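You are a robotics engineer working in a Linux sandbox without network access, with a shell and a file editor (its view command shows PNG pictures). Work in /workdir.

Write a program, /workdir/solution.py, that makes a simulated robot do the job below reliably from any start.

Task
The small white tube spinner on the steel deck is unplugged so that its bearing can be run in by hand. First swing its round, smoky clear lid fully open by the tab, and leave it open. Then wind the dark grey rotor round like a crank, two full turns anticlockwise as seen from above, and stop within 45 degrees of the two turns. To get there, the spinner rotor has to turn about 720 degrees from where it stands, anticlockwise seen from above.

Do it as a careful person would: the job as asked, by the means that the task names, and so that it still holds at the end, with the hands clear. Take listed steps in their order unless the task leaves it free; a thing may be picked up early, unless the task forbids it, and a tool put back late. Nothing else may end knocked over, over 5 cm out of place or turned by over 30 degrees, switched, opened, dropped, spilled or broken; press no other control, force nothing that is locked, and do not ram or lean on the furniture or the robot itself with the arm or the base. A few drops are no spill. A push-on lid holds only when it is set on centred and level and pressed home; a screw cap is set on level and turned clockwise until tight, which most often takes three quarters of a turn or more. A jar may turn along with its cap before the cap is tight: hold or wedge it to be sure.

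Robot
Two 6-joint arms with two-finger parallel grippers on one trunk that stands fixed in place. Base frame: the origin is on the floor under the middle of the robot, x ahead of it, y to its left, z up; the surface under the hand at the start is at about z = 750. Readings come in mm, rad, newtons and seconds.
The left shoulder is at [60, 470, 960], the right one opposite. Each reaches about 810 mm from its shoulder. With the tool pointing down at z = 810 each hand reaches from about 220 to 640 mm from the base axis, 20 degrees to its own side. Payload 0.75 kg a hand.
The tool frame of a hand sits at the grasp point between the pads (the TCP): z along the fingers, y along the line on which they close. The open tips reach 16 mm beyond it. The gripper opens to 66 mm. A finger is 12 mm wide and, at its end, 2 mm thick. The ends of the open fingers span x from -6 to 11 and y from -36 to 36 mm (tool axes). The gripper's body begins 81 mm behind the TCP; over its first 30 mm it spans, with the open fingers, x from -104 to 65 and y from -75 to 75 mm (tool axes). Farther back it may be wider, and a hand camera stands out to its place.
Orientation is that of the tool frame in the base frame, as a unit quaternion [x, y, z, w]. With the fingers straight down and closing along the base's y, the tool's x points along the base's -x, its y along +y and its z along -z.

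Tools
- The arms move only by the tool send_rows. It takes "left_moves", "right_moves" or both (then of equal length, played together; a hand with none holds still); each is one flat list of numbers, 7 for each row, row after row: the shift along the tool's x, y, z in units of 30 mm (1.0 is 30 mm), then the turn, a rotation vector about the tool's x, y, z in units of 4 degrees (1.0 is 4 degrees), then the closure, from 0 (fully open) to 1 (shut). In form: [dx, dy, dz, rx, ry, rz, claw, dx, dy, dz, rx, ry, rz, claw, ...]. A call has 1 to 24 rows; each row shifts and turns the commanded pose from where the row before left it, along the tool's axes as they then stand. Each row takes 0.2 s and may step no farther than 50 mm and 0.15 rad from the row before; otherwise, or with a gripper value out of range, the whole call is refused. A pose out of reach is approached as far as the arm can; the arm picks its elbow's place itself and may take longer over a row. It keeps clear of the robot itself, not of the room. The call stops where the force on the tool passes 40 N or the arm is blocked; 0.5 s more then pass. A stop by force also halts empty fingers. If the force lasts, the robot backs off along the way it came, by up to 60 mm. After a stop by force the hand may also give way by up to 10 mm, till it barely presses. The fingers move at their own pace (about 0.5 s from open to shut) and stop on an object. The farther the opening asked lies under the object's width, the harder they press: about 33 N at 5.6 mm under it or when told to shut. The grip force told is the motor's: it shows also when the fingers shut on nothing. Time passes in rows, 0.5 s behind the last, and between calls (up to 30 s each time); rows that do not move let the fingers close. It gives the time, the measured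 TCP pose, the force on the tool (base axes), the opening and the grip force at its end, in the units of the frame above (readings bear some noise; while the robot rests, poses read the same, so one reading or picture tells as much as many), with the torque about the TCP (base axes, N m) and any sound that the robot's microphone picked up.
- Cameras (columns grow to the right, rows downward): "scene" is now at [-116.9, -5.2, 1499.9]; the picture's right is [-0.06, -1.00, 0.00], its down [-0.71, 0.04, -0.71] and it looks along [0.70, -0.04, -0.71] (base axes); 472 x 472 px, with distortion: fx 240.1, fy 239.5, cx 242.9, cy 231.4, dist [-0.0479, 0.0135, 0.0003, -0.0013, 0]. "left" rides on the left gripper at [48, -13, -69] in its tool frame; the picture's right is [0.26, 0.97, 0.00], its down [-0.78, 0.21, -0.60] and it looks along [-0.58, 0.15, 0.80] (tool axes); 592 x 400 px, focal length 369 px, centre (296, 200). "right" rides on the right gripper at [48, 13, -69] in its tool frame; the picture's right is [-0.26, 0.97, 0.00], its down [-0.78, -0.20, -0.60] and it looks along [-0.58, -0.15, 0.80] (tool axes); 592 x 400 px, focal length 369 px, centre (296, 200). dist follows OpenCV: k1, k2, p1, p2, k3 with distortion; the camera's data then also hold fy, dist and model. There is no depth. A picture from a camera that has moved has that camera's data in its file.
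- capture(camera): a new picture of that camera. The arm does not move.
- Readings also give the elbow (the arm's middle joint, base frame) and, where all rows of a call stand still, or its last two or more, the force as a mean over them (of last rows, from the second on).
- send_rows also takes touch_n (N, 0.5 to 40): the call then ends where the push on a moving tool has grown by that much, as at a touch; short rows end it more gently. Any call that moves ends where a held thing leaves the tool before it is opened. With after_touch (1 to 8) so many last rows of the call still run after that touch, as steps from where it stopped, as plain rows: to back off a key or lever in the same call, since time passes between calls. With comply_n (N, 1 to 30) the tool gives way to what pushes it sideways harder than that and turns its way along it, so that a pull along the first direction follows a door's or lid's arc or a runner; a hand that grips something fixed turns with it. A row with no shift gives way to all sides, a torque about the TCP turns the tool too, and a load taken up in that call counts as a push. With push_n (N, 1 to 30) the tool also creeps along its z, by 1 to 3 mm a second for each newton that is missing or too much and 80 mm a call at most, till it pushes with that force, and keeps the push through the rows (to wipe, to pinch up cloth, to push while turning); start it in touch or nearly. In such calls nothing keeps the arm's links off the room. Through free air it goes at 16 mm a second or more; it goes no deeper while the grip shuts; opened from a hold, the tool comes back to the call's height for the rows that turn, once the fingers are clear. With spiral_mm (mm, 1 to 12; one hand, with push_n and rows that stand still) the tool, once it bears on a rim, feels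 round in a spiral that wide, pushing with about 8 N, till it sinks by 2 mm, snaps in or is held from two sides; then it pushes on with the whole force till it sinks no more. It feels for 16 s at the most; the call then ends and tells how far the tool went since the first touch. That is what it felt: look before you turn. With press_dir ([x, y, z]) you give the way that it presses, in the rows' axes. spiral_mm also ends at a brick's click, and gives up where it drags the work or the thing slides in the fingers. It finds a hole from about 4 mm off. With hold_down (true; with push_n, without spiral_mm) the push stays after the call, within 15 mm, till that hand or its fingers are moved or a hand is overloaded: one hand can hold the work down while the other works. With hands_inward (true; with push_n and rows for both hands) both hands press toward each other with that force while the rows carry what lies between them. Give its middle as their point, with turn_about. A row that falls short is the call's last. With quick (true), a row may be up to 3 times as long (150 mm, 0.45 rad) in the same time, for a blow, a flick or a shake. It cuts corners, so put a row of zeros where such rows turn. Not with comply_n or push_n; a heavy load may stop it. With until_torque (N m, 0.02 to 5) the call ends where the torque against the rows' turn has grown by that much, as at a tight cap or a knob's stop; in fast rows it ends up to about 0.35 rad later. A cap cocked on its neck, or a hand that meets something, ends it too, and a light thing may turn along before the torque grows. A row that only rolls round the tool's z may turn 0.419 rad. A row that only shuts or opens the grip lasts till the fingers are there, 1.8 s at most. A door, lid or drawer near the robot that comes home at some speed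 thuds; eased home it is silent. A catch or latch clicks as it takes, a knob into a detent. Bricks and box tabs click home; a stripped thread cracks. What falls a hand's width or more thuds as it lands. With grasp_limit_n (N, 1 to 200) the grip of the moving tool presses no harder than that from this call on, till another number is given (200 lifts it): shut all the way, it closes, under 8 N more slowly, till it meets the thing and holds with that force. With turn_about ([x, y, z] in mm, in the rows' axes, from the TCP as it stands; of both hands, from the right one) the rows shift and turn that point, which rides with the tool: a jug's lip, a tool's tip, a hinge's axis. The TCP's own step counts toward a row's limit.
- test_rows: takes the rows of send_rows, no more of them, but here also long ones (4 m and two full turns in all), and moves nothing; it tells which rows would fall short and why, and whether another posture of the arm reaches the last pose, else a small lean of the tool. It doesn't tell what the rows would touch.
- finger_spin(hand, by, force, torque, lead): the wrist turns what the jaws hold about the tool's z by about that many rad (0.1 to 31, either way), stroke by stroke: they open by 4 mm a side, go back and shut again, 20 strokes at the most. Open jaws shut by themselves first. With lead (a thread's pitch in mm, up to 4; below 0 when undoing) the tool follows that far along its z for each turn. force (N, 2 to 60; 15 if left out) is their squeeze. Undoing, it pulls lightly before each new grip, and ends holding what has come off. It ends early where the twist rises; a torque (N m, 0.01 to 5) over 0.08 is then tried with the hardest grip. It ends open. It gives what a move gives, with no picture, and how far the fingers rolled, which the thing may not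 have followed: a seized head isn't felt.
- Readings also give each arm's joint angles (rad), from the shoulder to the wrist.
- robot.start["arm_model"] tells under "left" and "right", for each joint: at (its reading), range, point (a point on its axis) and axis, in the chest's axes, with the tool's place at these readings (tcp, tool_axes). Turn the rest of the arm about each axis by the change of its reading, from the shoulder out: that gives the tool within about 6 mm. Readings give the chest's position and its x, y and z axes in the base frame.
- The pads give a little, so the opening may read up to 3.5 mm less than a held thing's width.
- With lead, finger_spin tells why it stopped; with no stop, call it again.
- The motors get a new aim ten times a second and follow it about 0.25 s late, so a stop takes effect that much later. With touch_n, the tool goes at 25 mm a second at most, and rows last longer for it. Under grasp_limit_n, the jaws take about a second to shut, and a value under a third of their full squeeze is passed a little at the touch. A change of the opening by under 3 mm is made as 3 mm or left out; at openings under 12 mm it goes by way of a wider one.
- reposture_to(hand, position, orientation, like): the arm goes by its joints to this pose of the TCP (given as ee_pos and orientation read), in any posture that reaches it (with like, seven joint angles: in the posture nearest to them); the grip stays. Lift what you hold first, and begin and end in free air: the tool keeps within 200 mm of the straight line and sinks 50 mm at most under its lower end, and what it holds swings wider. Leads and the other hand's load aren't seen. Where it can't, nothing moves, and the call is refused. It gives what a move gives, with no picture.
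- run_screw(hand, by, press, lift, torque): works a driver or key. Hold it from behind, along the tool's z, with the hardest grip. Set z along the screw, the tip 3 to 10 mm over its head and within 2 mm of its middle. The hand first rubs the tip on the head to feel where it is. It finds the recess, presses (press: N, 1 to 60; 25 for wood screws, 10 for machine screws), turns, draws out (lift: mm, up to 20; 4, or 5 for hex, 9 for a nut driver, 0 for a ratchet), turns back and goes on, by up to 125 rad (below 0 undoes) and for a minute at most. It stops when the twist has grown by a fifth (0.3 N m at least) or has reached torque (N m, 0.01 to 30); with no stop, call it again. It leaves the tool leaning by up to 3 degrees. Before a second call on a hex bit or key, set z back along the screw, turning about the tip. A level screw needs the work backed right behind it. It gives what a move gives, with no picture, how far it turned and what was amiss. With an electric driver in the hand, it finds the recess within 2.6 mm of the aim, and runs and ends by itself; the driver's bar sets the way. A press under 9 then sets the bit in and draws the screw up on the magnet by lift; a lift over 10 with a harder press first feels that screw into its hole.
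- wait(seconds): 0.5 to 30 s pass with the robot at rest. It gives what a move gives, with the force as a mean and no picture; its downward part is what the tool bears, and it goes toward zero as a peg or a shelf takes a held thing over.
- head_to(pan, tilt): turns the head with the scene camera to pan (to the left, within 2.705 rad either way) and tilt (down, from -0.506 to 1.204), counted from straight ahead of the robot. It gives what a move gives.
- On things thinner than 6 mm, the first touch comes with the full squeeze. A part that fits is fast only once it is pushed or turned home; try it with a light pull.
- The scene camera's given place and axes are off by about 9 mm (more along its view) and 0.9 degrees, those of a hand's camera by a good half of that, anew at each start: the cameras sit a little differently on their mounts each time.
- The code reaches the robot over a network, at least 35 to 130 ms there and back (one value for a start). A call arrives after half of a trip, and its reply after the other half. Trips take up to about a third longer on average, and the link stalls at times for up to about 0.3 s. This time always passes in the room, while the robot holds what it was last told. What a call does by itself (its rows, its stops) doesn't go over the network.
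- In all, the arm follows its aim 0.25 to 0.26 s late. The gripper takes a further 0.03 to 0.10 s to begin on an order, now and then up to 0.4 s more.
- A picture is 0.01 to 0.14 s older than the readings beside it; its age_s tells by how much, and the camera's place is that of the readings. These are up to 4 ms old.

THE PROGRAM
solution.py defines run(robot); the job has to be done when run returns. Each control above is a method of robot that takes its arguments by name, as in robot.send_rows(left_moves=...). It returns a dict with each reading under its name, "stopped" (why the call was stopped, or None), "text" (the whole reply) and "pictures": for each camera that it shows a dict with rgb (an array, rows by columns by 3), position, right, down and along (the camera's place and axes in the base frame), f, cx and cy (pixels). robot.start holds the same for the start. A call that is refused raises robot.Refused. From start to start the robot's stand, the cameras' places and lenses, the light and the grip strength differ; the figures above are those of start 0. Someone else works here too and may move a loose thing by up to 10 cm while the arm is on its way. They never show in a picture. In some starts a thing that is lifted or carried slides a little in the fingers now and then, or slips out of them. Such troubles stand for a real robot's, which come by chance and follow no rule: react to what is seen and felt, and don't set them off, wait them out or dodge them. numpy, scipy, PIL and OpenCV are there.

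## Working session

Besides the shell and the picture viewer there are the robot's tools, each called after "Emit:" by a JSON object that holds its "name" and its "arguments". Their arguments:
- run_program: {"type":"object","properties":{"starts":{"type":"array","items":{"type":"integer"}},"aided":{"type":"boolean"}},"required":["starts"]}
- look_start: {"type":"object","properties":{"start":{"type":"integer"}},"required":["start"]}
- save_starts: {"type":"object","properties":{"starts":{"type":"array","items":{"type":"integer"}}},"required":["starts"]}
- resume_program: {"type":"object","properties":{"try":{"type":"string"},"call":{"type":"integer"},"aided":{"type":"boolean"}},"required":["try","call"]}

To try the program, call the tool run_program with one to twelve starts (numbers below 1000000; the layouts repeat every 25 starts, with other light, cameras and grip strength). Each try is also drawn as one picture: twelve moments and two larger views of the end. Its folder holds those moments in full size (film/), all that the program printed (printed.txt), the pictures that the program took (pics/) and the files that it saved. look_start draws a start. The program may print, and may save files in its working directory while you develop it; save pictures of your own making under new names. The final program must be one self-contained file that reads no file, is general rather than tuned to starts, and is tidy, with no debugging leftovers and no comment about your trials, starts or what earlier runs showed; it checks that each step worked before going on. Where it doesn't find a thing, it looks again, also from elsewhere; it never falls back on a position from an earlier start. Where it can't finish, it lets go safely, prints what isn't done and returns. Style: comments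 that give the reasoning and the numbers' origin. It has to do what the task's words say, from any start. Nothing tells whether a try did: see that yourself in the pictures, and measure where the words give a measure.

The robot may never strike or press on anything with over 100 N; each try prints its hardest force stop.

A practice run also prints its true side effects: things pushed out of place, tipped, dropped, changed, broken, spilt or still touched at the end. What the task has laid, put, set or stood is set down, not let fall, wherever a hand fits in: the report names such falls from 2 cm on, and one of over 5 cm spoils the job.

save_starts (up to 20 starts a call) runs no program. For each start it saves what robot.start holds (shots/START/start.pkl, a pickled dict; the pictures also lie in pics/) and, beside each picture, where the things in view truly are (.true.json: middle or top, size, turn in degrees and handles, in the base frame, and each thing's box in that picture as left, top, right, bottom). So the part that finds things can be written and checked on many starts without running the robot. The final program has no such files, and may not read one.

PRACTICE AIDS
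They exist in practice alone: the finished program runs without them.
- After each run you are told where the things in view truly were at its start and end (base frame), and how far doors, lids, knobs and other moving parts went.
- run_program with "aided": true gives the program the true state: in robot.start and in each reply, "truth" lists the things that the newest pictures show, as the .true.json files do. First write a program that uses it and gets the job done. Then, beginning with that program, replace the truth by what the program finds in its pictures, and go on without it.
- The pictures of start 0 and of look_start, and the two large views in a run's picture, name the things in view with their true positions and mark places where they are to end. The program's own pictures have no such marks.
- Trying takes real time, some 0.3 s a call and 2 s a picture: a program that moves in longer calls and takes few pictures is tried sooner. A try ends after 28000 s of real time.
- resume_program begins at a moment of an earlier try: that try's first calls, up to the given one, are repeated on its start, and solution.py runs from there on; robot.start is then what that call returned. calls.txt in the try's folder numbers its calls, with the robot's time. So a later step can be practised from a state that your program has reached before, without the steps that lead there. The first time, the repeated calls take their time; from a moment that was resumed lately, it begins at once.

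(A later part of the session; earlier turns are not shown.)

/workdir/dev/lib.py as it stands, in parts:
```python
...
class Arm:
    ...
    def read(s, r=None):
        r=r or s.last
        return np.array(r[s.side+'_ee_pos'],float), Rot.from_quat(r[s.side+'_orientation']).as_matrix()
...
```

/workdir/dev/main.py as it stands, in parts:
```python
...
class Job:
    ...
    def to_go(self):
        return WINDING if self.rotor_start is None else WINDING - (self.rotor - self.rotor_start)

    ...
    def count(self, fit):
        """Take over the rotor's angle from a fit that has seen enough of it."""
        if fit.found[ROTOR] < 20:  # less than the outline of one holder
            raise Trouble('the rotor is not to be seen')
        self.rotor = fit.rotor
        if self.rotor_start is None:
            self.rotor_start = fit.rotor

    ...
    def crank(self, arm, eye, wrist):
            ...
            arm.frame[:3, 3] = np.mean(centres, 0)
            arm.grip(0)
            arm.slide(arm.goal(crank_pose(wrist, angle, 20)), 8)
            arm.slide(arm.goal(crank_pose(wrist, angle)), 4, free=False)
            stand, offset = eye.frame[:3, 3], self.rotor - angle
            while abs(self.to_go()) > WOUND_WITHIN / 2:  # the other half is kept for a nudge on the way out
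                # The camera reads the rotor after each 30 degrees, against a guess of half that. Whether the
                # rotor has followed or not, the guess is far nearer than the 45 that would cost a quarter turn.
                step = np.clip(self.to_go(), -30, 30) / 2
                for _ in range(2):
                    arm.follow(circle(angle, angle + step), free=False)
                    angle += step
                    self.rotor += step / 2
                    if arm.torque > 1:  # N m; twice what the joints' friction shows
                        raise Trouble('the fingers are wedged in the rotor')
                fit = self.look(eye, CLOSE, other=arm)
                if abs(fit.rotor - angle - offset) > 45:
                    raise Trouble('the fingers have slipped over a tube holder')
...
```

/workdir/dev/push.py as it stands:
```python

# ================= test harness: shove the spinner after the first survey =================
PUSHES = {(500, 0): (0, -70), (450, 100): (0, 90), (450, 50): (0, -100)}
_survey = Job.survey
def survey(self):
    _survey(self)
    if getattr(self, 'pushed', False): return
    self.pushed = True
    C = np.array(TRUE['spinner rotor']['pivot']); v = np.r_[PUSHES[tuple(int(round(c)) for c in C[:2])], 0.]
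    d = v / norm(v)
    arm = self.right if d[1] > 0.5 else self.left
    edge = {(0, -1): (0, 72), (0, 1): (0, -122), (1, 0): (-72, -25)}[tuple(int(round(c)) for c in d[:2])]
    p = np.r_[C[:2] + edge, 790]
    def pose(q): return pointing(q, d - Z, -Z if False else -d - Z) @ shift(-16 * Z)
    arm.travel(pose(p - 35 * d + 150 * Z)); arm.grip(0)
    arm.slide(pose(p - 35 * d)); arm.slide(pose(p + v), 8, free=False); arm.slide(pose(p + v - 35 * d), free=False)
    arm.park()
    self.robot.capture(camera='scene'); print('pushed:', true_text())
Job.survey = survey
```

Emit:
{"name": "run_program", "arguments": {"starts": [3,4,5], "aided": true}}

```text
start 3: the program ran to its end; ended at 300 s after 170 calls; force stops 0; side effects: spinner was pushed out of place; picture: runs/012_start3/film.png
truly, at the start (base frame, mm): spinner lid middle [500.0, -3.0, 861.0], turned to -0.0 degrees (shut 0.0, open 105.0); spinner rotor middle [500.0, 0.0, 825.0], turned to 0.0 degrees (shut 0.0, open 360.0); tube spinner cord middle [450.0, 160.0, 764.0]; tube spinner plug middle [440.0, 250.0, 769.0], turned -84.0 degrees; spin button middle [540.0, -98.0, 819.0], slid to -0.0 (shut 0.0, open 3.0); tube spinner middle [500.0, -25.0, 781.0], turned -90.0 degrees; tube cap middle [616.0, -161.0, 797.0], turned -112.0 degrees
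truly, at the end (base frame, mm): spinner lid middle [501.0, 61.0, 873.0], turned to 105.0 degrees (shut 0.0, open 105.0); spinner rotor middle [499.0, -68.0, 825.0], turned to 721.7 degrees (shut 0.0, open 360.0); tube spinner plug middle [440.0, 245.0, 770.0], turned -63.0 degrees; spin button middle [538.0, -167.0, 819.0], slid to -0.0 (shut 0.0, open 3.0); tube spinner cord middle [457.0, 116.0, 761.0]; tube spinner middle [499.0, -93.0, 781.0], turned -91.0 degrees; mixer platform hood middle [586.0, 481.0, 872.0], turned to -0.0 degrees (shut 0.0, open 140.0); tube cap middle [607.0, -353.0, 797.0], turned -120.0 degrees; tube cap middle [620.0, -251.0, 797.0], turned -75.0 degrees; tube cap middle [616.0, -161.0, 797.0], turned -112.0 degrees; sample tube middle [607.0, -353.0, 775.0], turned -120.0 degrees; sample tube middle [620.0, -251.0, 775.0], turned -75.0 degrees
truly, parts that move: spinner lid turns from 0 (shut) to 105 (open) degrees: -0 at the start, -0 to 105 on the way, 105 at the end; spinner rotor turns from 0 (shut) to 360 (open) degrees: 0 at the start, 0 to 721.7 on the way, 721.7 at the end; spin button slides from 0 (shut) to 3 (open) mm: -0 at the start, -0 to -0 on the way, -0 at the end; mixer start button slides from 0 (shut) to 3 (open) mm: -0 at the start, -0 to -0 on the way, -0 at the end; mixer platform hood turns from 0 (shut) to 140 (open) degrees: -0 at the start, -0 to -0 on the way, -0 at the end; vortexer mode dial turns from 0 (shut) to 90 (open) degrees: 0 at the start, 0 to 0 on the way, 0 at the end; vortexer cup slides from 0 (shut) to 3 (open) mm: -0 at the start, -0 to -0 on the way, -0 at the end; tube drawer slides from 0 (shut) to 360 (open) mm: 0 at the start, 0 to 0 on the way, 0 at the end
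pushed: TRUE lid -0.0 rotor -0.0 at [499.0, -68.0, 812.0] yaw -91.0 tilt 0
Backing off: the left camera does not find the spinner.
Done: the lid is fully open and the rotor is wound by 721 degrees.

start 4: the program ran to its end; ended at 284 s after 168 calls; force stops 0; side effects: spinner was pushed out of place; picture: runs/012_start4/film.png
truly, at the start (base frame, mm): spinner lid middle [450.0, 97.0, 861.0], turned to -0.0 degrees (shut 0.0, open 105.0); spinner rotor middle [450.0, 100.0, 825.0], turned to 0.0 degrees (shut 0.0, open 360.0); spin button middle [490.0, 2.0, 819.0], slid to -0.0 (shut 0.0, open 3.0); tube spinner middle [450.0, 75.0, 781.0], turned -90.0 degrees; tube spinner plug middle [390.0, 350.0, 769.0], turned -84.0 degrees; tube spinner cord middle [400.0, 260.0, 764.0]; tube cap middle [566.0, -61.0, 797.0], turned -112.0 degrees; sample tube middle [566.0, -61.0, 775.0], turned -112.0 degrees; tube cap middle [570.0, -151.0, 797.0], turned -75.0 degrees; tube cap middle [603.0, -78.0, 797.0], turned -90.0 degrees; sample tube middle [570.0, -151.0, 775.0], turned -75.0 degrees; tube cap middle [620.0, -59.0, 797.0], turned -88.0 degrees; mixer start button middle [540.0, 470.0, 807.0], slid to -0.0 (shut 0.0, open 3.0); sample tube middle [603.0, -78.0, 775.0], turned -90.0 degrees; tube cap middle [621.0, -95.0, 797.0], turned -101.0 degrees; tube cap middle [622.0, -113.0, 797.0], turned -64.0 degrees
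truly, at the end (base frame, mm): spinner lid middle [455.0, 322.0, 873.0], turned to 105.0 degrees (shut 0.0, open 105.0); spinner rotor middle [451.0, 193.0, 825.0], turned to 720.7 degrees (shut 0.0, open 360.0); tube spinner plug middle [389.0, 353.0, 769.0], turned -91.0 degrees; tube spinner cord middle [401.0, 305.0, 766.0]; tube spinner middle [451.0, 168.0, 781.0], turned -92.0 degrees; spin button middle [488.0, 94.0, 819.0], slid to -0.0 (shut 0.0, open 3.0); tube cap middle [557.0, -253.0, 797.0], turned -120.0 degrees; sample tube middle [557.0, -253.0, 775.0], turned -120.0 degrees; tube cap middle [570.0, -151.0, 797.0], turned -75.0 degrees; tube cap middle [611.0, -258.0, 797.0], turned -83.0 degrees; sample tube middle [570.0, -151.0, 775.0], turned -75.0 degrees; tube cap middle [603.0, -347.0, 797.0], turned -96.0 degrees; tube rack middle [580.0, -300.0, 763.0], turned -95.0 degrees; tube cap middle [566.0, -61.0, 797.0], turned -112.0 degrees; expired sample tube middle [611.0, -258.0, 775.0], turned -83.0 degrees; sample tube middle [603.0, -347.0, 775.0], turned -96.0 degrees
truly, parts that move: spinner lid turns from 0 (shut) to 105 (open) degrees: -0 at the start, -0 to 105 on the way, 105 at the end; spinner rotor turns from 0 (shut) to 360 (open) degrees: 0 at the start, -0.2 to 720.7 on the way, 720.7 at the end; spin button slides from 0 (shut) to 3 (open) mm: -0 at the start, -0 to -0 on the way, -0 at the end; mixer start button slides from 0 (shut) to 3 (open) mm: -0 at the start, -0 to -0 on the way, -0 at the end; vortexer mode dial turns from 0 (shut) to 90 (open) degrees: 0 at the start, 0 to 0 on the way, 0 at the end; vortexer cup slides from 0 (shut) to 3 (open) mm: -0 at the start, -0 to -0 on the way, -0 at the end; mixer platform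 hood turns from 0 (shut) to 140 (open) degrees: -0 at the start, -0 to -0 on the way, -0 at the end; mixer platform slides from -5 (shut) to 5 (open) mm: 0 at the start, 0 to 0 on the way, 0 at the end
pushed: TRUE lid -0.0 rotor -0.2 at [455.0, 191.0, 812.0] yaw -93.0 tilt 0
Backing off: the left camera does not find the spinner.
Done: the lid is fully open and the rotor is wound by 721 degrees.

start 5: the program ran to its end; ended at 347 s after 198 calls; force stops 0; side effects: spinner was pushed out of place; picture: runs/012_start5/film.png
truly, at the start (base frame, mm): spinner lid middle [450.0, 47.0, 861.0], turned to -0.0 degrees (shut 0.0, open 105.0); spinner rotor middle [450.0, 50.0, 825.0], turned to 0.0 degrees (shut 0.0, open 360.0); spin button middle [490.0, -48.0, 819.0], slid to -0.0 (shut 0.0, open 3.0); tube spinner middle [450.0, 25.0, 781.0], turned -90.0 degrees; tube cap middle [566.0, -112.0, 797.0], turned -112.0 degrees; tube spinner cord middle [400.0, 210.0, 764.0]; sample tube middle [566.0, -112.0, 775.0], turned -112.0 degrees; tube spinner plug middle [390.0, 300.0, 769.0], turned -84.0 degrees; tube cap middle [570.0, -201.0, 797.0], turned -75.0 degrees; tube cap middle [603.0, -128.0, 797.0], turned -90.0 degrees; sample tube middle [570.0, -201.0, 775.0], turned -75.0 degrees; tube cap middle [620.0, -109.0, 797.0], turned -88.0 degrees; sample tube middle [603.0, -128.0, 775.0], turned -90.0 degrees; tube cap middle [621.0, -145.0, 797.0], turned -101.0 degrees; vortexer mode dial middle [632.0, 42.0, 817.0], turned to 0.0 degrees (shut 0.0, open 90.0); tube cap middle [622.0, -163.0, 797.0], turned -64.0 degrees
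truly, at the end (base frame, mm): spinner lid middle [442.0, 90.0, 873.0], turned to 105.0 degrees (shut 0.0, open 105.0); spinner rotor middle [444.0, -39.0, 825.0], turned to 726.8 degrees (shut 0.0, open 360.0); tube spinner plug middle [390.0, 287.0, 769.0], turned -57.0 degrees; spin button middle [486.0, -137.0, 819.0], slid to -0.0 (shut 0.0, open 3.0); tube spinner cord middle [403.0, 152.0, 761.0]; tube spinner middle [445.0, -64.0, 781.0], turned -89.0 degrees; tube cap middle [557.0, -303.0, 797.0], turned -120.0 degrees; tube cap middle [570.0, -201.0, 797.0], turned -75.0 degrees; sample tube middle [557.0, -303.0, 775.0], turned -120.0 degrees; sample tube middle [570.0, -201.0, 775.0], turned -75.0 degrees; tube cap middle [566.0, -112.0, 797.0], turned -112.0 degrees; mixer platform hood middle [536.0, 531.0, 872.0], turned to -0.0 degrees (shut 0.0, open 140.0); tube cap middle [611.0, -308.0, 797.0], turned -83.0 degrees; sample tube middle [566.0, -112.0, 775.0], turned -112.0 degrees; tube rack middle [580.0, -350.0, 763.0], turned -95.0 degrees; tube cap middle [603.0, -128.0, 797.0], turned -90.0 degrees
truly, parts that move: spinner lid turns from 0 (shut) to 105 (open) degrees: -0 at the start, -0 to 105 on the way, 105 at the end; spinner rotor turns from 0 (shut) to 360 (open) degrees: 0 at the start, -0.2 to 731.9 on the way, 726.8 at the end; spin button slides from 0 (shut) to 3 (open) mm: -0 at the start, -0 to -0 on the way, -0 at the end; vortexer mode dial turns from 0 (shut) to 90 (open) degrees: 0 at the start, 0 to 0 on the way, 0 at the end; mixer start button slides from 0 (shut) to 3 (open) mm: -0 at the start, -0 to -0 on the way, -0 at the end; mixer platform hood turns from 0 (shut) to 140 (open) degrees: -0 at the start, -0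 to -0 on the way, -0 at the end; vortexer cup slides from 0 (shut) to 3 (open) mm: -0 at the start, -0 to -0 on the way, -0 at the end; fetch button slides from 0 (shut) to 3 (open) mm: -0 at the start, -0 to -0 on the way, -0 at the end
pushed: TRUE lid -0.0 rotor -0.2 at [449.0, -44.0, 812.0] yaw -93.0 tilt 0
Backing off: the right camera does not find the spinner.
Done: the lid is fully open and the rotor is wound by 725 degrees.
```

```bash
cd /workdir; for s in 3 5; do echo == $s; grep -E "fit s|PRINT" runs/012_start$s/log.txt | cut -c1-170 | head -32; done; grep -E "fit s" runs/012_start5/log.txt | tail -12 | cut -c1-170
```

```text
== 3
#4 fit s=0.93 [34 51  0] [36 55  0] lid 0.3 rotor 0.0 TRUE lid -0.0 rotor 0.0 at [500.0, 0.0, 812.0] yaw -90.0 tilt 0
PRINT pushed: TRUE lid -0.0 rotor -0.0 at [499.0, -68.0, 812.0] yaw -91.0 tilt 0
#17 fit s=0.14 [ 9 14  0] [ 56 110   0] lid 41.8 rotor 0.0 TRUE lid -0.0 rotor -0.0 at [499.0, -68.0, 812.0] yaw -91.0 tilt 0
PRINT Backing off: the left camera does not find the spinner.
#23 fit s=0.89 [33 48  0] [36 55  0] lid 0.6 rotor 0.0 TRUE lid -0.0 rotor -0.0 at [499.0, -68.0, 812.0] yaw -91.0 tilt 0
#25 fit s=0.86 [ 79 111   0] [ 83 137   0] lid 0.1 rotor 0.0 TRUE lid -0.0 rotor -0.0 at [499.0, -68.0, 812.0] yaw -91.0 tilt 0
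#27 fit s=0.67 [ 53 114   0] [ 54 197   0] lid -0.1 rotor 0.0 TRUE lid -0.0 rotor -0.0 at [499.0, -68.0, 812.0] yaw -91.0 tilt 0
#41 fit s=0.66 [  0 109  14] [  0 169  18] lid 95.5 rotor 7.9 TRUE lid 90.3 rotor -0.0 at [499.0, -68.0, 812.0] yaw -91.0 tilt 0
#47 fit s=0.81 [120  58 100] [167  66 110] lid 89.8 rotor -0.1 TRUE lid 90.3 rotor -0.0 at [499.0, -68.0, 812.0] yaw -91.0 tilt 0
#49 fit s=0.71 [ 50 134  22] [ 50 216  26] lid 90.7 rotor 0.9 TRUE lid 90.3 rotor -0.0 at [499.0, -68.0, 812.0] yaw -91.0 tilt 0
#59 fit s=0.75 [ 57 129  50] [ 76 183  56] lid 104.7 rotor 0.4 TRUE lid 105.0 rotor -0.0 at [499.0, -68.0, 812.0] yaw -91.0 tilt 0
#65 fit s=0.91 [64 44 71] [66 52 79] lid 107.2 rotor 0.7 TRUE lid 105.0 rotor -0.0 at [499.0, -68.0, 812.0] yaw -91.0 tilt 0
#67 fit s=0.76 [91 73 92] [111 120 102] lid 104.6 rotor 0.5 TRUE lid 105.0 rotor -0.0 at [499.0, -68.0, 812.0] yaw -91.0 tilt 0
#70 fit s=0.82 [130  66  97] [139 102 115] lid 105.1 rotor -0.0 TRUE lid 105.0 rotor -0.0 at [499.0, -68.0, 812.0] yaw -91.0 tilt 0
#73 fit s=0.98 [165  76  95] [167  82  95] lid 104.7 rotor -0.0 TRUE lid 105.0 rotor -0.0 at [499.0, -68.0, 812.0] yaw -91.0 tilt 0
#77 fit s=0.93 [110   6 135] [110   6 153] lid 104.5 rotor -0.2 TRUE lid 105.0 rotor -0.0 at [499.0, -68.0, 812.0] yaw -91.0 tilt 0
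#82 fit s=0.96 [154 127 119] [154 145 119] lid 104.4 rotor -0.2 TRUE lid 105.0 rotor -0.0 at [499.0, -68.0, 812.0] yaw -91.0 tilt 0
#85 fit s=0.94 [200  80 123] [204  94 133] lid 104.6 rotor -0.1 TRUE lid 105.0 rotor -0.0 at [499.0, -68.0, 812.0] yaw -91.0 tilt 0
#91 fit s=0.74 [93 57 82] [105 123  84] lid 104.9 rotor 16.7 TRUE lid 105.0 rotor 16.5 at [499.0, -68.0, 812.0] yaw -91.0 tilt 0
#94 fit s=0.79 [103  64  95] [109 117 105] lid 104.2 rotor 47.4 TRUE lid 105.0 rotor 46.7 at [499.0, -68.0, 812.0] yaw -91.0 tilt 0
#97 fit s=0.75 [93 61 91] [108 115 101] lid 104.1 rotor 78.5 TRUE lid 105.0 rotor 77.9 at [499.0, -68.0, 812.0] yaw -91.0 tilt 0
#100 fit s=0.77 [95 70 82] [113 125  85] lid 104.4 rotor 103.6 TRUE lid 105.0 rotor 103.2 at [499.0, -68.0, 812.0] yaw -91.0 tilt 0
#103 fit s=0.77 [88 72 66] [ 95 121  75] lid 104.4 rotor 135.2 TRUE lid 105.0 rotor 134.7 at [499.0, -68.0, 812.0] yaw -91.0 tilt 0
#106 fit s=0.74 [83 69 37] [100 119  37] lid 104.4 rotor 176.5 TRUE lid 105.0 rotor 175.6 at [499.0, -68.0, 812.0] yaw -91.0 tilt 0
#109 fit s=0.69 [77 65 32] [ 88 118  45] lid 104.8 rotor 207.7 TRUE lid 105.0 rotor 206.9 at [499.0, -68.0, 812.0] yaw -91.0 tilt 0
#112 fit s=0.71 [71 60 54] [ 78 119  62] lid 105.0 rotor 239.0 TRUE lid 105.0 rotor 238.1 at [499.0, -68.0, 812.0] yaw -91.0 tilt 0
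#115 fit s=0.75 [83 66 42] [ 88 118  49] lid 104.0 rotor 267.9 TRUE lid 105.0 rotor 267.9 at [499.0, -68.0, 812.0] yaw -91.0 tilt 0
#118 fit s=0.76 [83 67 50] [ 90 118  54] lid 104.2 rotor 289.5 TRUE lid 105.0 rotor 289.1 at [499.0, -68.0, 812.0] yaw -91.0 tilt 0
#121 fit s=0.77 [90 63 76] [ 95 121  81] lid 105.1 rotor 314.0 TRUE lid 105.0 rotor 313.8 at [499.0, -68.0, 812.0] yaw -91.0 tilt 0
#124 fit s=0.76 [88 62 72] [ 97 115  80] lid 104.1 rotor 344.5 TRUE lid 105.0 rotor 344.0 at [499.0, -68.0, 812.0] yaw -91.0 tilt 0
#127 fit s=0.76 [89 64 74] [101 119  79] lid 104.1 rotor 379.7 TRUE lid 105.0 rotor 379.1 at [499.0, -68.0, 812.0] yaw -91.0 tilt 0
#130 fit s=0.79 [102  67  89] [107 116 102] lid 104.2 rotor 404.8 TRUE lid 105.0 rotor 404.3 at [499.0, -68.0, 812.0] yaw -91.0 tilt 0
== 5
#4 fit s=0.97 [45 67  0] [45 70  0] lid 0.6 rotor 0.0 TRUE lid -0.0 rotor 0.0 at [450.0, 50.0, 812.0] yaw -90.0 tilt 0
PRINT pushed: TRUE lid -0.0 rotor -0.2 at [449.0, -44.0, 812.0] yaw -93.0 tilt 0
#17 fit s=0.92 [ 60 103   0] [ 62 116   0] lid 0.1 rotor 0.0 TRUE lid -0.0 rotor -0.2 at [449.0, -44.0, 812.0] yaw -93.0 tilt 0
#22 fit s=0.16 [ 9 21  0] [ 58 126   0] lid 50.5 rotor 0.0 TRUE lid -0.0 rotor -0.2 at [449.0, -44.0, 812.0] yaw -93.0 tilt 0
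PRINT Backing off: the right camera does not find the spinner.
#27 fit s=0.94 [39 65  0] [41 70  0] lid 0.4 rotor 0.0 TRUE lid -0.0 rotor -0.2 at [449.0, -44.0, 812.0] yaw -93.0 tilt 0
#29 fit s=0.84 [ 72 134   0] [ 76 168   0] lid 0.2 rotor 0.0 TRUE lid -0.0 rotor -0.2 at [449.0, -44.0, 812.0] yaw -93.0 tilt 0
#31 fit s=0.73 [  0 131   0] [  2 177   0] lid 0.2 rotor 0.0 TRUE lid -0.0 rotor -0.2 at [449.0, -44.0, 812.0] yaw -93.0 tilt 0
#33 fit s=0.58 [  0 126   0] [  0 216   0] lid -0.6 rotor 0.0 TRUE lid -0.0 rotor -0.2 at [449.0, -44.0, 812.0] yaw -93.0 tilt 0
#46 fit s=0.57 [10 98  6] [ 14 167  20] lid 80.1 rotor -25.5 TRUE lid 81.1 rotor 0.1 at [445.0, -42.0, 812.0] yaw -90.0 tilt 0
#52 fit s=0.88 [139  39  96] [140  58 112] lid 80.5 rotor 0.0 TRUE lid 81.1 rotor 0.1 at [445.0, -42.0, 812.0] yaw -90.0 tilt 0
#54 fit s=0.75 [ 52 114  29] [ 52 176  32] lid 82.7 rotor 1.0 TRUE lid 81.1 rotor 0.1 at [445.0, -42.0, 812.0] yaw -90.0 tilt 0
#56 fit s=0.79 [ 37 135  19] [ 40 181  22] lid 82.3 rotor 0.0 TRUE lid 81.1 rotor 0.1 at [445.0, -42.0, 812.0] yaw -90.0 tilt 0
#65 fit s=0.69 [ 66 107  36] [ 69 194  41] lid 100.4 rotor 1.0 TRUE lid 100.4 rotor 0.1 at [444.0, -41.0, 812.0] yaw -90.0 tilt 0
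#67 fit s=0.75 [ 34 119  17] [ 37 169  21] lid 100.6 rotor -0.1 TRUE lid 100.4 rotor 0.1 at [444.0, -41.0, 812.0] yaw -90.0 tilt 0
#75 fit s=0.68 [ 48 112  43] [ 75 176  45] lid 104.5 rotor 1.1 TRUE lid 104.4 rotor 0.2 at [444.0, -39.0, 812.0] yaw -89.0 tilt 0
#81 fit s=0.95 [73 59 76] [75 65 79] lid 106.0 rotor 0.4 TRUE lid 104.4 rotor 0.2 at [444.0, -39.0, 812.0] yaw -89.0 tilt 0
#83 fit s=0.77 [72 63 97] [113  87 104] lid 104.8 rotor 2.3 TRUE lid 104.4 rotor 0.2 at [444.0, -39.0, 812.0] yaw -89.0 tilt 0
#86 fit s=0.81 [127  69  93] [144  98 113] lid 104.9 rotor 0.3 TRUE lid 104.4 rotor 0.2 at [444.0, -39.0, 812.0] yaw -89.0 tilt 0
#89 fit s=0.95 [165  73  97] [167  89  98] lid 104.2 rotor 0.2 TRUE lid 104.4 rotor 0.2 at [444.0, -39.0, 812.0] yaw -89.0 tilt 0
#93 fit s=0.93 [ 85   1 139] [ 85   2 154] lid 104.7 rotor 0.1 TRUE lid 104.4 rotor 0.2 at [444.0, -39.0, 812.0] yaw -89.0 tilt 0
#98 fit s=0.94 [139 135 142] [138 157 146] lid 103.7 rotor -0.0 TRUE lid 104.4 rotor 0.2 at [444.0, -39.0, 812.0] yaw -89.0 tilt 0
#101 fit s=0.97 [222  51 142] [223  52 155] lid 104.3 rotor 0.2 TRUE lid 104.4 rotor 0.2 at [444.0, -39.0, 812.0] yaw -89.0 tilt 0
#107 fit s=0.88 [99 78 70] [114  92  76] lid 103.8 rotor 19.7 TRUE lid 104.5 rotor 19.1 at [444.0, -39.0, 812.0] yaw -89.0 tilt 0
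#110 fit s=0.89 [92 79 91] [105  91 100] lid 104.0 rotor 50.8 TRUE lid 104.6 rotor 49.8 at [444.0, -39.0, 812.0] yaw -89.0 tilt 0
#113 fit s=0.90 [ 92  82 100] [108  91 107] lid 104.0 rotor 81.1 TRUE lid 104.6 rotor 80.3 at [444.0, -39.0, 812.0] yaw -89.0 tilt 0
#116 fit s=0.84 [91 76 81] [113  96  87] lid 104.8 rotor 102.7 TRUE lid 104.7 rotor 103.7 at [444.0, -39.0, 812.0] yaw -89.0 tilt 0
#119 fit s=0.88 [89 77 83] [100  91  90] lid 104.3 rotor 130.5 TRUE lid 104.8 rotor 129.5 at [444.0, -39.0, 812.0] yaw -89.0 tilt 0
#122 fit s=0.87 [89 75 52] [100  92  55] lid 104.3 rotor 166.7 TRUE lid 104.9 rotor 165.8 at [444.0, -39.0, 812.0] yaw -89.0 tilt 0
#125 fit s=0.86 [89 76 23] [102  91  24] lid 104.2 rotor 200.9 TRUE lid 105.0 rotor 200.3 at [444.0, -39.0, 812.0] yaw -89.0 tilt 0
#128 fit s=0.89 [79 76 39] [84 92 41] lid 104.4 rotor 229.9 TRUE lid 105.0 rotor 228.4 at [444.0, -39.0, 812.0] yaw -89.0 tilt 0
#131 fit s=0.91 [87 77 47] [91 92 50] lid 104.3 rotor 265.2 TRUE lid 105.0 rotor 264.0 at [444.0, -39.0, 812.0] yaw -89.0 tilt 0
#161 fit s=0.85 [86 76 20] [100  91  22] lid 104.2 rotor 564.4 TRUE lid 105.0 rotor 563.5 at [444.0, -39.0, 812.0] yaw -89.0 tilt 0
#164 fit s=0.87 [75 76 36] [84 91 39] lid 104.4 rotor 589.7 TRUE lid 105.0 rotor 588.4 at [444.0, -39.0, 812.0] yaw -89.0 tilt 0
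#167 fit s=0.91 [88 75 52] [91 91 55] lid 104.2 rotor 625.9 TRUE lid 105.0 rotor 624.9 at [444.0, -39.0, 812.0] yaw -89.0 tilt 0
#170 fit s=0.90 [94 76 49] [100  91  53] lid 104.3 rotor 644.9 TRUE lid 105.0 rotor 644.7 at [444.0, -39.0, 812.0] yaw -89.0 tilt 0
#173 fit s=0.89 [93 78 57] [101  91  64] lid 104.4 rotor 670.9 TRUE lid 105.0 rotor 669.8 at [444.0, -39.0, 812.0] yaw -89.0 tilt 0
#176 fit s=0.87 [91 75 73] [101  91  84] lid 104.4 rotor 699.0 TRUE lid 105.0 rotor 698.5 at [444.0, -39.0, 812.0] yaw -89.0 tilt 0
#179 fit s=0.87 [98 72 70] [111  90  76] lid 104.2 rotor 731.8 TRUE lid 105.0 rotor 731.5 at [444.0, -39.0, 812.0] yaw -89.0 tilt 0
#182 fit s=0.87 [100  78  65] [110  96  72] lid 105.2 rotor 730.5 TRUE lid 105.0 rotor 731.9 at [444.0, -39.0, 812.0] yaw -89.0 tilt 0
#185 fit s=0.87 [101  77  61] [109  96  70] lid 105.2 rotor 730.7 TRUE lid 105.0 rotor 731.9 at [444.0, -39.0, 812.0] yaw -89.0 tilt 0
#188 fit s=0.88 [100  78  60] [108  96  65] lid 105.3 rotor 730.7 TRUE lid 105.0 rotor 731.9 at [444.0, -39.0, 812.0] yaw -89.0 tilt 0
#191 fit s=0.88 [95 75 60] [106  90  66] lid 104.3 rotor 727.1 TRUE lid 105.0 rotor 726.9 at [444.0, -39.0, 812.0] yaw -89.0 tilt 0
#195 fit s=0.82 [90 78 95] [119 104  99] lid 104.0 rotor 727.2 TRUE lid 105.0 rotor 726.8 at [444.0, -39.0, 812.0] yaw -89.0 tilt 0
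```

View /workdir/runs/012_start5/film.png

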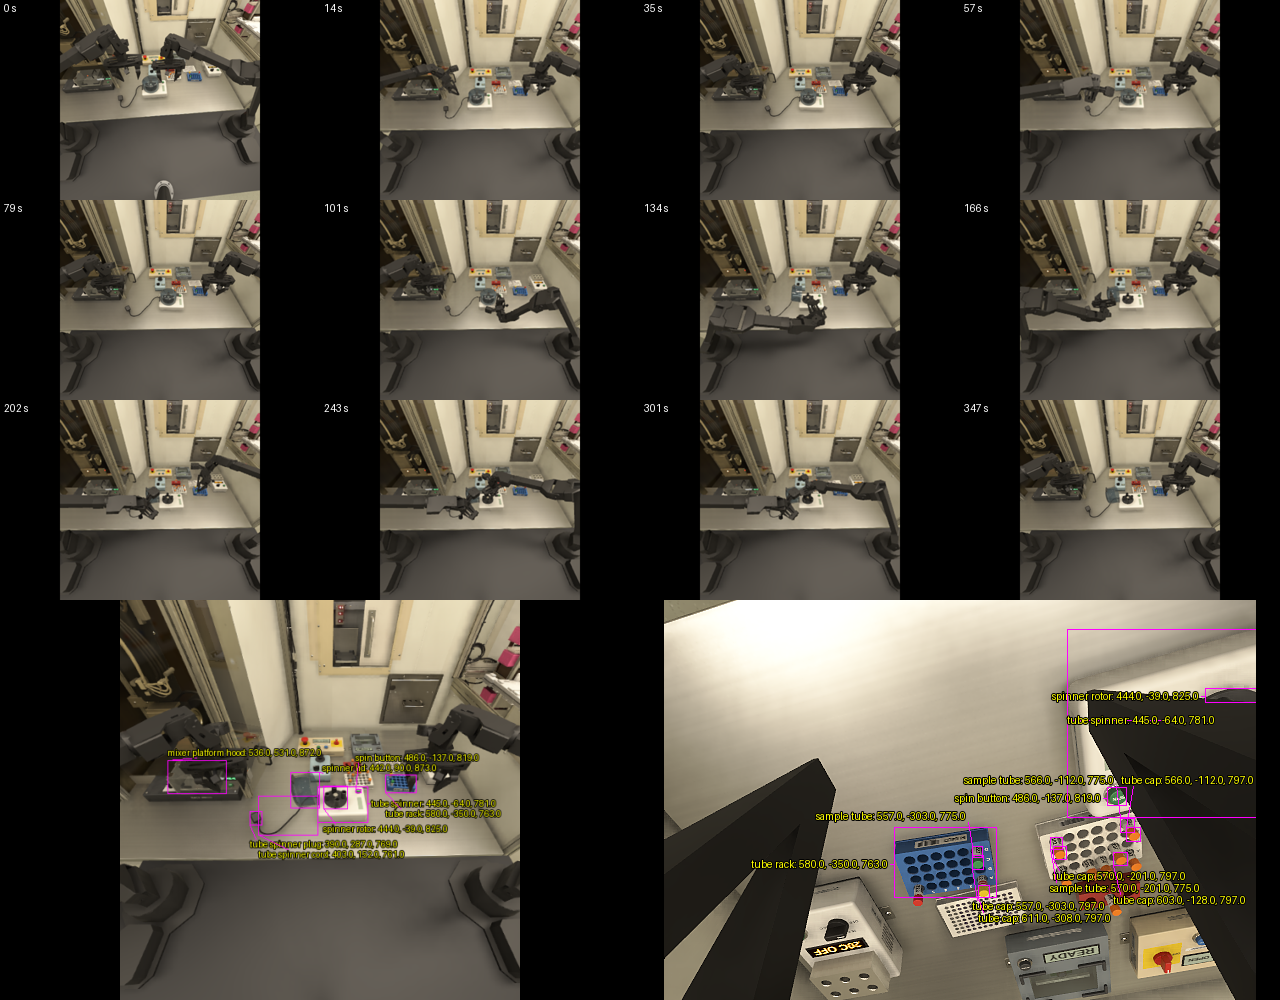

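```bash
cd /workdir; python3 - <<'E'
p='dev/main.py'; s=open(p).read()
a="""                step = np.clip(self.to_go(), -30, 30) / 2
"""
b="""                # In places the rotor turns half as much again as the hand, so the last steps are kept short.
                step = np.clip(self.to_go() / 1.5, -30, 30) / 2
"""
assert s.count(a)==1; s=s.replace(a,b)
open(p,'w').write(s)
E
sed -i 's/^PUSHES = .*/PUSHES = {(500, 0): (0, 90), (450, 100): (55, 0), (450, 50): (50, 0)}/' dev/push.py
cat dev/main.py dev/dbg.py dev/push.py > solution.py; python3 -m py_compile solution.py && echo ok
```

```text
ok
```

Emit:
{"name": "run_program", "arguments": {"starts": [6,7,11], "aided": true}}

```text
start 6: the program ran to its end; ended at 326 s after 172 calls; force stops 0; side effects: spinner was pushed out of place; picture: runs/013_start6/film.png
truly, at the start (base frame, mm): spinner lid middle [500.0, -3.0, 861.0], turned to -0.0 degrees (shut 0.0, open 105.0); spinner rotor middle [500.0, 0.0, 825.0], turned to 0.0 degrees (shut 0.0, open 360.0); spin button middle [540.0, -98.0, 819.0], slid to -0.0 (shut 0.0, open 3.0); tube spinner middle [500.0, -25.0, 781.0], turned -90.0 degrees; tube spinner cord middle [450.0, 160.0, 764.0]; tube spinner plug middle [440.0, 250.0, 769.0], turned -84.0 degrees; tube cap middle [616.0, -162.0, 797.0], turned -112.0 degrees
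truly, at the end (base frame, mm): spinner lid middle [514.0, 221.0, 873.0], turned to 105.0 degrees (shut 0.0, open 105.0); spinner rotor middle [507.0, 91.0, 825.0], turned to 717.4 degrees (shut 0.0, open 360.0); tube spinner plug middle [438.0, 253.0, 769.0], turned -95.0 degrees; tube spinner cord middle [455.0, 206.0, 765.0]; tube spinner middle [506.0, 66.0, 781.0], turned -93.0 degrees; mixer platform hood middle [586.0, 481.0, 872.0], turned to -0.0 degrees (shut 0.0, open 140.0); tube cap middle [607.0, -353.0, 797.0], turned -120.0 degrees; tube cap middle [620.0, -251.0, 797.0], turned -75.0 degrees; spin button middle [541.0, -9.0, 819.0], slid to -0.0 (shut 0.0, open 3.0); tube cap middle [616.0, -162.0, 797.0], turned -112.0 degrees
truly, parts that move: spinner lid turns from 0 (shut) to 105 (open) degrees: -0 at the start, -0 to 105 on the way, 105 at the end; spinner rotor turns from 0 (shut) to 360 (open) degrees: 0 at the start, -0.2 to 717.4 on the way, 717.4 at the end; spin button slides from 0 (shut) to 3 (open) mm: -0 at the start, -0 to -0 on the way, -0 at the end; mixer start button slides from 0 (shut) to 3 (open) mm: -0 at the start, -0 to -0 on the way, -0 at the end; mixer platform hood turns from 0 (shut) to 140 (open) degrees: -0 at the start, -0 to -0 on the way, -0 at the end; vortexer mode dial turns from 0 (shut) to 90 (open) degrees: 0 at the start, 0 to 0 on the way, 0 at the end; vortexer cup slides from 0 (shut) to 3 (open) mm: -0 at the start, -0 to -0 on the way, -0 at the end; mixer platform slides from -5 (shut) to 5 (open) mm: 0 at the start, 0 to 0 on the way, 0 at the end
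pushed: TRUE lid -0.0 rotor 0.0 at [500.0, 88.0, 812.0] yaw -89.0 tilt 0
Backing off: the left camera does not find the spinner.
Done: the lid is fully open and the rotor is wound by 719 degrees.

start 7: the program ran to its end; ended at 258 s after 155 calls; force stops 0; side effects: spinner was pushed out of place; picture: runs/013_start7/film.png
truly, at the start (base frame, mm): spinner lid middle [450.0, 97.0, 861.0], turned to -0.0 degrees (shut 0.0, open 105.0); spinner rotor middle [450.0, 100.0, 825.0], turned to 0.0 degrees (shut 0.0, open 360.0); tube spinner cord middle [400.0, 260.0, 764.0]; tube spinner plug middle [390.0, 350.0, 769.0], turned -84.0 degrees; spin button middle [490.0, 2.0, 819.0], slid to -0.0 (shut 0.0, open 3.0); tube spinner middle [450.0, 75.0, 781.0], turned -90.0 degrees; tube cap middle [566.0, -62.0, 797.0], turned -112.0 degrees; vortexer mode dial middle [632.0, 92.0, 817.0], turned to 0.0 degrees (shut 0.0, open 90.0); sample tube middle [566.0, -62.0, 775.0], turned -112.0 degrees; tube cap middle [570.0, -151.0, 797.0], turned -75.0 degrees; tube cap middle [603.0, -78.0, 797.0], turned -90.0 degrees; sample tube middle [570.0, -151.0, 775.0], turned -75.0 degrees; tube cap middle [620.0, -59.0, 797.0], turned -88.0 degrees; sample tube middle [603.0, -78.0, 775.0], turned -90.0 degrees; tube cap middle [621.0, -95.0, 797.0], turned -101.0 degrees; tube cap middle [622.0, -113.0, 797.0], turned -64.0 degrees
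truly, at the end (base frame, mm): spinner lid middle [498.0, 230.0, 873.0], turned to 105.0 degrees (shut 0.0, open 105.0); spinner rotor middle [506.0, 100.0, 825.0], turned to 714.3 degrees (shut 0.0, open 360.0); tube spinner plug middle [390.0, 347.0, 769.0], turned -56.0 degrees; tube spinner cord middle [437.0, 246.0, 763.0]; tube cap middle [557.0, -253.0, 797.0], turned -120.0 degrees; sample tube middle [557.0, -253.0, 775.0], turned -120.0 degrees; tube spinner middle [508.0, 75.0, 781.0], turned -87.0 degrees; tube cap middle [570.0, -151.0, 797.0], turned -75.0 degrees; tube cap middle [611.0, -258.0, 797.0], turned -83.0 degrees; sample tube middle [570.0, -151.0, 775.0], turned -75.0 degrees; tube cap middle [603.0, -347.0, 797.0], turned -96.0 degrees; tube rack middle [580.0, -300.0, 763.0], turned -95.0 degrees; tube cap middle [566.0, -62.0, 797.0], turned -112.0 degrees; expired sample tube middle [611.0, -258.0, 775.0], turned -83.0 degrees
truly, parts that move: spinner lid turns from 0 (shut) to 105 (open) degrees: -0 at the start, -0 to 105 on the way, 105 at the end; spinner rotor turns from 0 (shut) to 360 (open) degrees: 0 at the start, 0 to 714.3 on the way, 714.3 at the end; spin button slides from 0 (shut) to 3 (open) mm: -0 at the start, -0 to -0 on the way, -0 at the end; vortexer mode dial turns from 0 (shut) to 90 (open) degrees: 0 at the start, 0 to 0 on the way, 0 at the end; vortexer cup slides from 0 (shut) to 3 (open) mm: -0 at the start, -0 to -0 on the way, -0 at the end; mixer platform hood turns from 0 (shut) to 140 (open) degrees: -0 at the start, -0 to -0 on the way, -0 at the end; mixer platform slides from -5 (shut) to 5 (open) mm: 0 at the start, 0 to 0 on the way, 0 at the end; warmer temperature dial turns from 0 (shut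) to 180 (open) degrees: 0 at the start, 0 to 0 on the way, 0 at the end
pushed: TRUE lid -0.0 rotor 0.3 at [506.0, 100.0, 812.0] yaw -86.0 tilt 0
Done: the lid is fully open and the rotor is wound by 714 degrees.

start 11: the program ran to its end; ended at 244 s after 156 calls; force stops 0; side effects: none; picture: runs/013_start11/film.png
truly, at the start (base frame, mm): spinner lid middle [450.0, 47.0, 861.0], turned to -0.0 degrees (shut 0.0, open 105.0); spinner rotor middle [450.0, 50.0, 825.0], turned to 0.0 degrees (shut 0.0, open 360.0); spin button middle [490.0, -48.0, 819.0], slid to -0.0 (shut 0.0, open 3.0); tube spinner middle [450.0, 25.0, 781.0], turned -90.0 degrees; tube spinner cord middle [400.0, 210.0, 764.0]; tube spinner plug middle [390.0, 300.0, 769.0], turned -84.0 degrees; tube cap middle [566.0, -112.0, 797.0], turned -112.0 degrees; sample tube middle [566.0, -112.0, 775.0], turned -112.0 degrees; tube cap middle [570.0, -201.0, 797.0], turned -75.0 degrees; tube cap middle [603.0, -128.0, 797.0], turned -90.0 degrees; sample tube middle [570.0, -201.0, 775.0], turned -75.0 degrees; tube cap middle [620.0, -109.0, 797.0], turned -88.0 degrees; sample tube middle [603.0, -128.0, 775.0], turned -90.0 degrees; tube cap middle [621.0, -145.0, 797.0], turned -101.0 degrees; mixer start button middle [540.0, 420.0, 807.0], slid to -0.0 (shut 0.0, open 3.0); vortexer mode dial middle [632.0, 42.0, 817.0], turned to 0.0 degrees (shut 0.0, open 90.0)
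truly, at the end (base frame, mm): spinner lid middle [477.0, 182.0, 873.0], turned to 105.0 degrees (shut 0.0, open 105.0); spinner rotor middle [496.0, 54.0, 825.0], turned to 721.9 degrees (shut 0.0, open 360.0); tube spinner plug middle [390.0, 299.0, 769.0], turned -69.0 degrees; tube spinner cord middle [420.0, 205.0, 763.0]; tube cap middle [557.0, -303.0, 797.0], turned -120.0 degrees; tube cap middle [570.0, -201.0, 797.0], turned -75.0 degrees; sample tube middle [557.0, -303.0, 775.0], turned -120.0 degrees; mixer platform hood middle [536.0, 531.0, 872.0], turned to -0.0 degrees (shut 0.0, open 140.0); sample tube middle [570.0, -201.0, 775.0], turned -75.0 degrees; tube cap middle [566.0, -112.0, 797.0], turned -112.0 degrees; tube spinner middle [499.0, 29.0, 781.0], turned -82.0 degrees; tube cap middle [611.0, -308.0, 797.0], turned -83.0 degrees; spin button middle [550.0, -37.0, 819.0], slid to -0.0 (shut 0.0, open 3.0); sample tube middle [566.0, -112.0, 775.0], turned -112.0 degrees; tube rack middle [580.0, -350.0, 763.0], turned -95.0 degrees; tube cap middle [603.0, -128.0, 797.0], turned -90.0 degrees
truly, parts that move: spinner lid turns from 0 (shut) to 105 (open) degrees: -0 at the start, -0 to 105 on the way, 105 at the end; spinner rotor turns from 0 (shut) to 360 (open) degrees: 0 at the start, -0.2 to 721.9 on the way, 721.9 at the end; spin button slides from 0 (shut) to 3 (open) mm: -0 at the start, -0 to -0 on the way, -0 at the end; mixer start button slides from 0 (shut) to 3 (open) mm: -0 at the start, -0 to -0 on the way, -0 at the end; vortexer mode dial turns from 0 (shut) to 90 (open) degrees: 0 at the start, 0 to 0 on the way, 0 at the end; mixer platform hood turns from 0 (shut) to 140 (open) degrees: -0 at the start, -0 to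 -0 on the way, -0 at the end; vortexer cup slides from 0 (shut) to 3 (open) mm: -0 at the start, -0 to -0 on the way, -0 at the end; mixer platform slides from -5 (shut) to 5 (open) mm: 0 at the start, 0 to 0 on the way, 0 at the end
pushed: TRUE lid -0.0 rotor -0.2 at [496.0, 53.0, 812.0] yaw -82.0 tilt 0
Done: the lid is fully open and the rotor is wound by 722 degrees.
```

```bash
cd /workdir; cp dev/main.py solution.py; python3 -m py_compile solution.py && echo ok; awk 'length>120' solution.py | wc -l; grep -n -i "truth\|pickle\|harness\|TRUE\b" solution.py | grep -v "True" ; python3 -m pyflakes solution.py 2>/dev/null; md5sum solution.py
```

```text
ok
0
357:        # The spinner's frame in this arm's readings, and the tool's true tilt against its reading.
623f9acee92e7c56d9e265e07b2db516  solution.py
```

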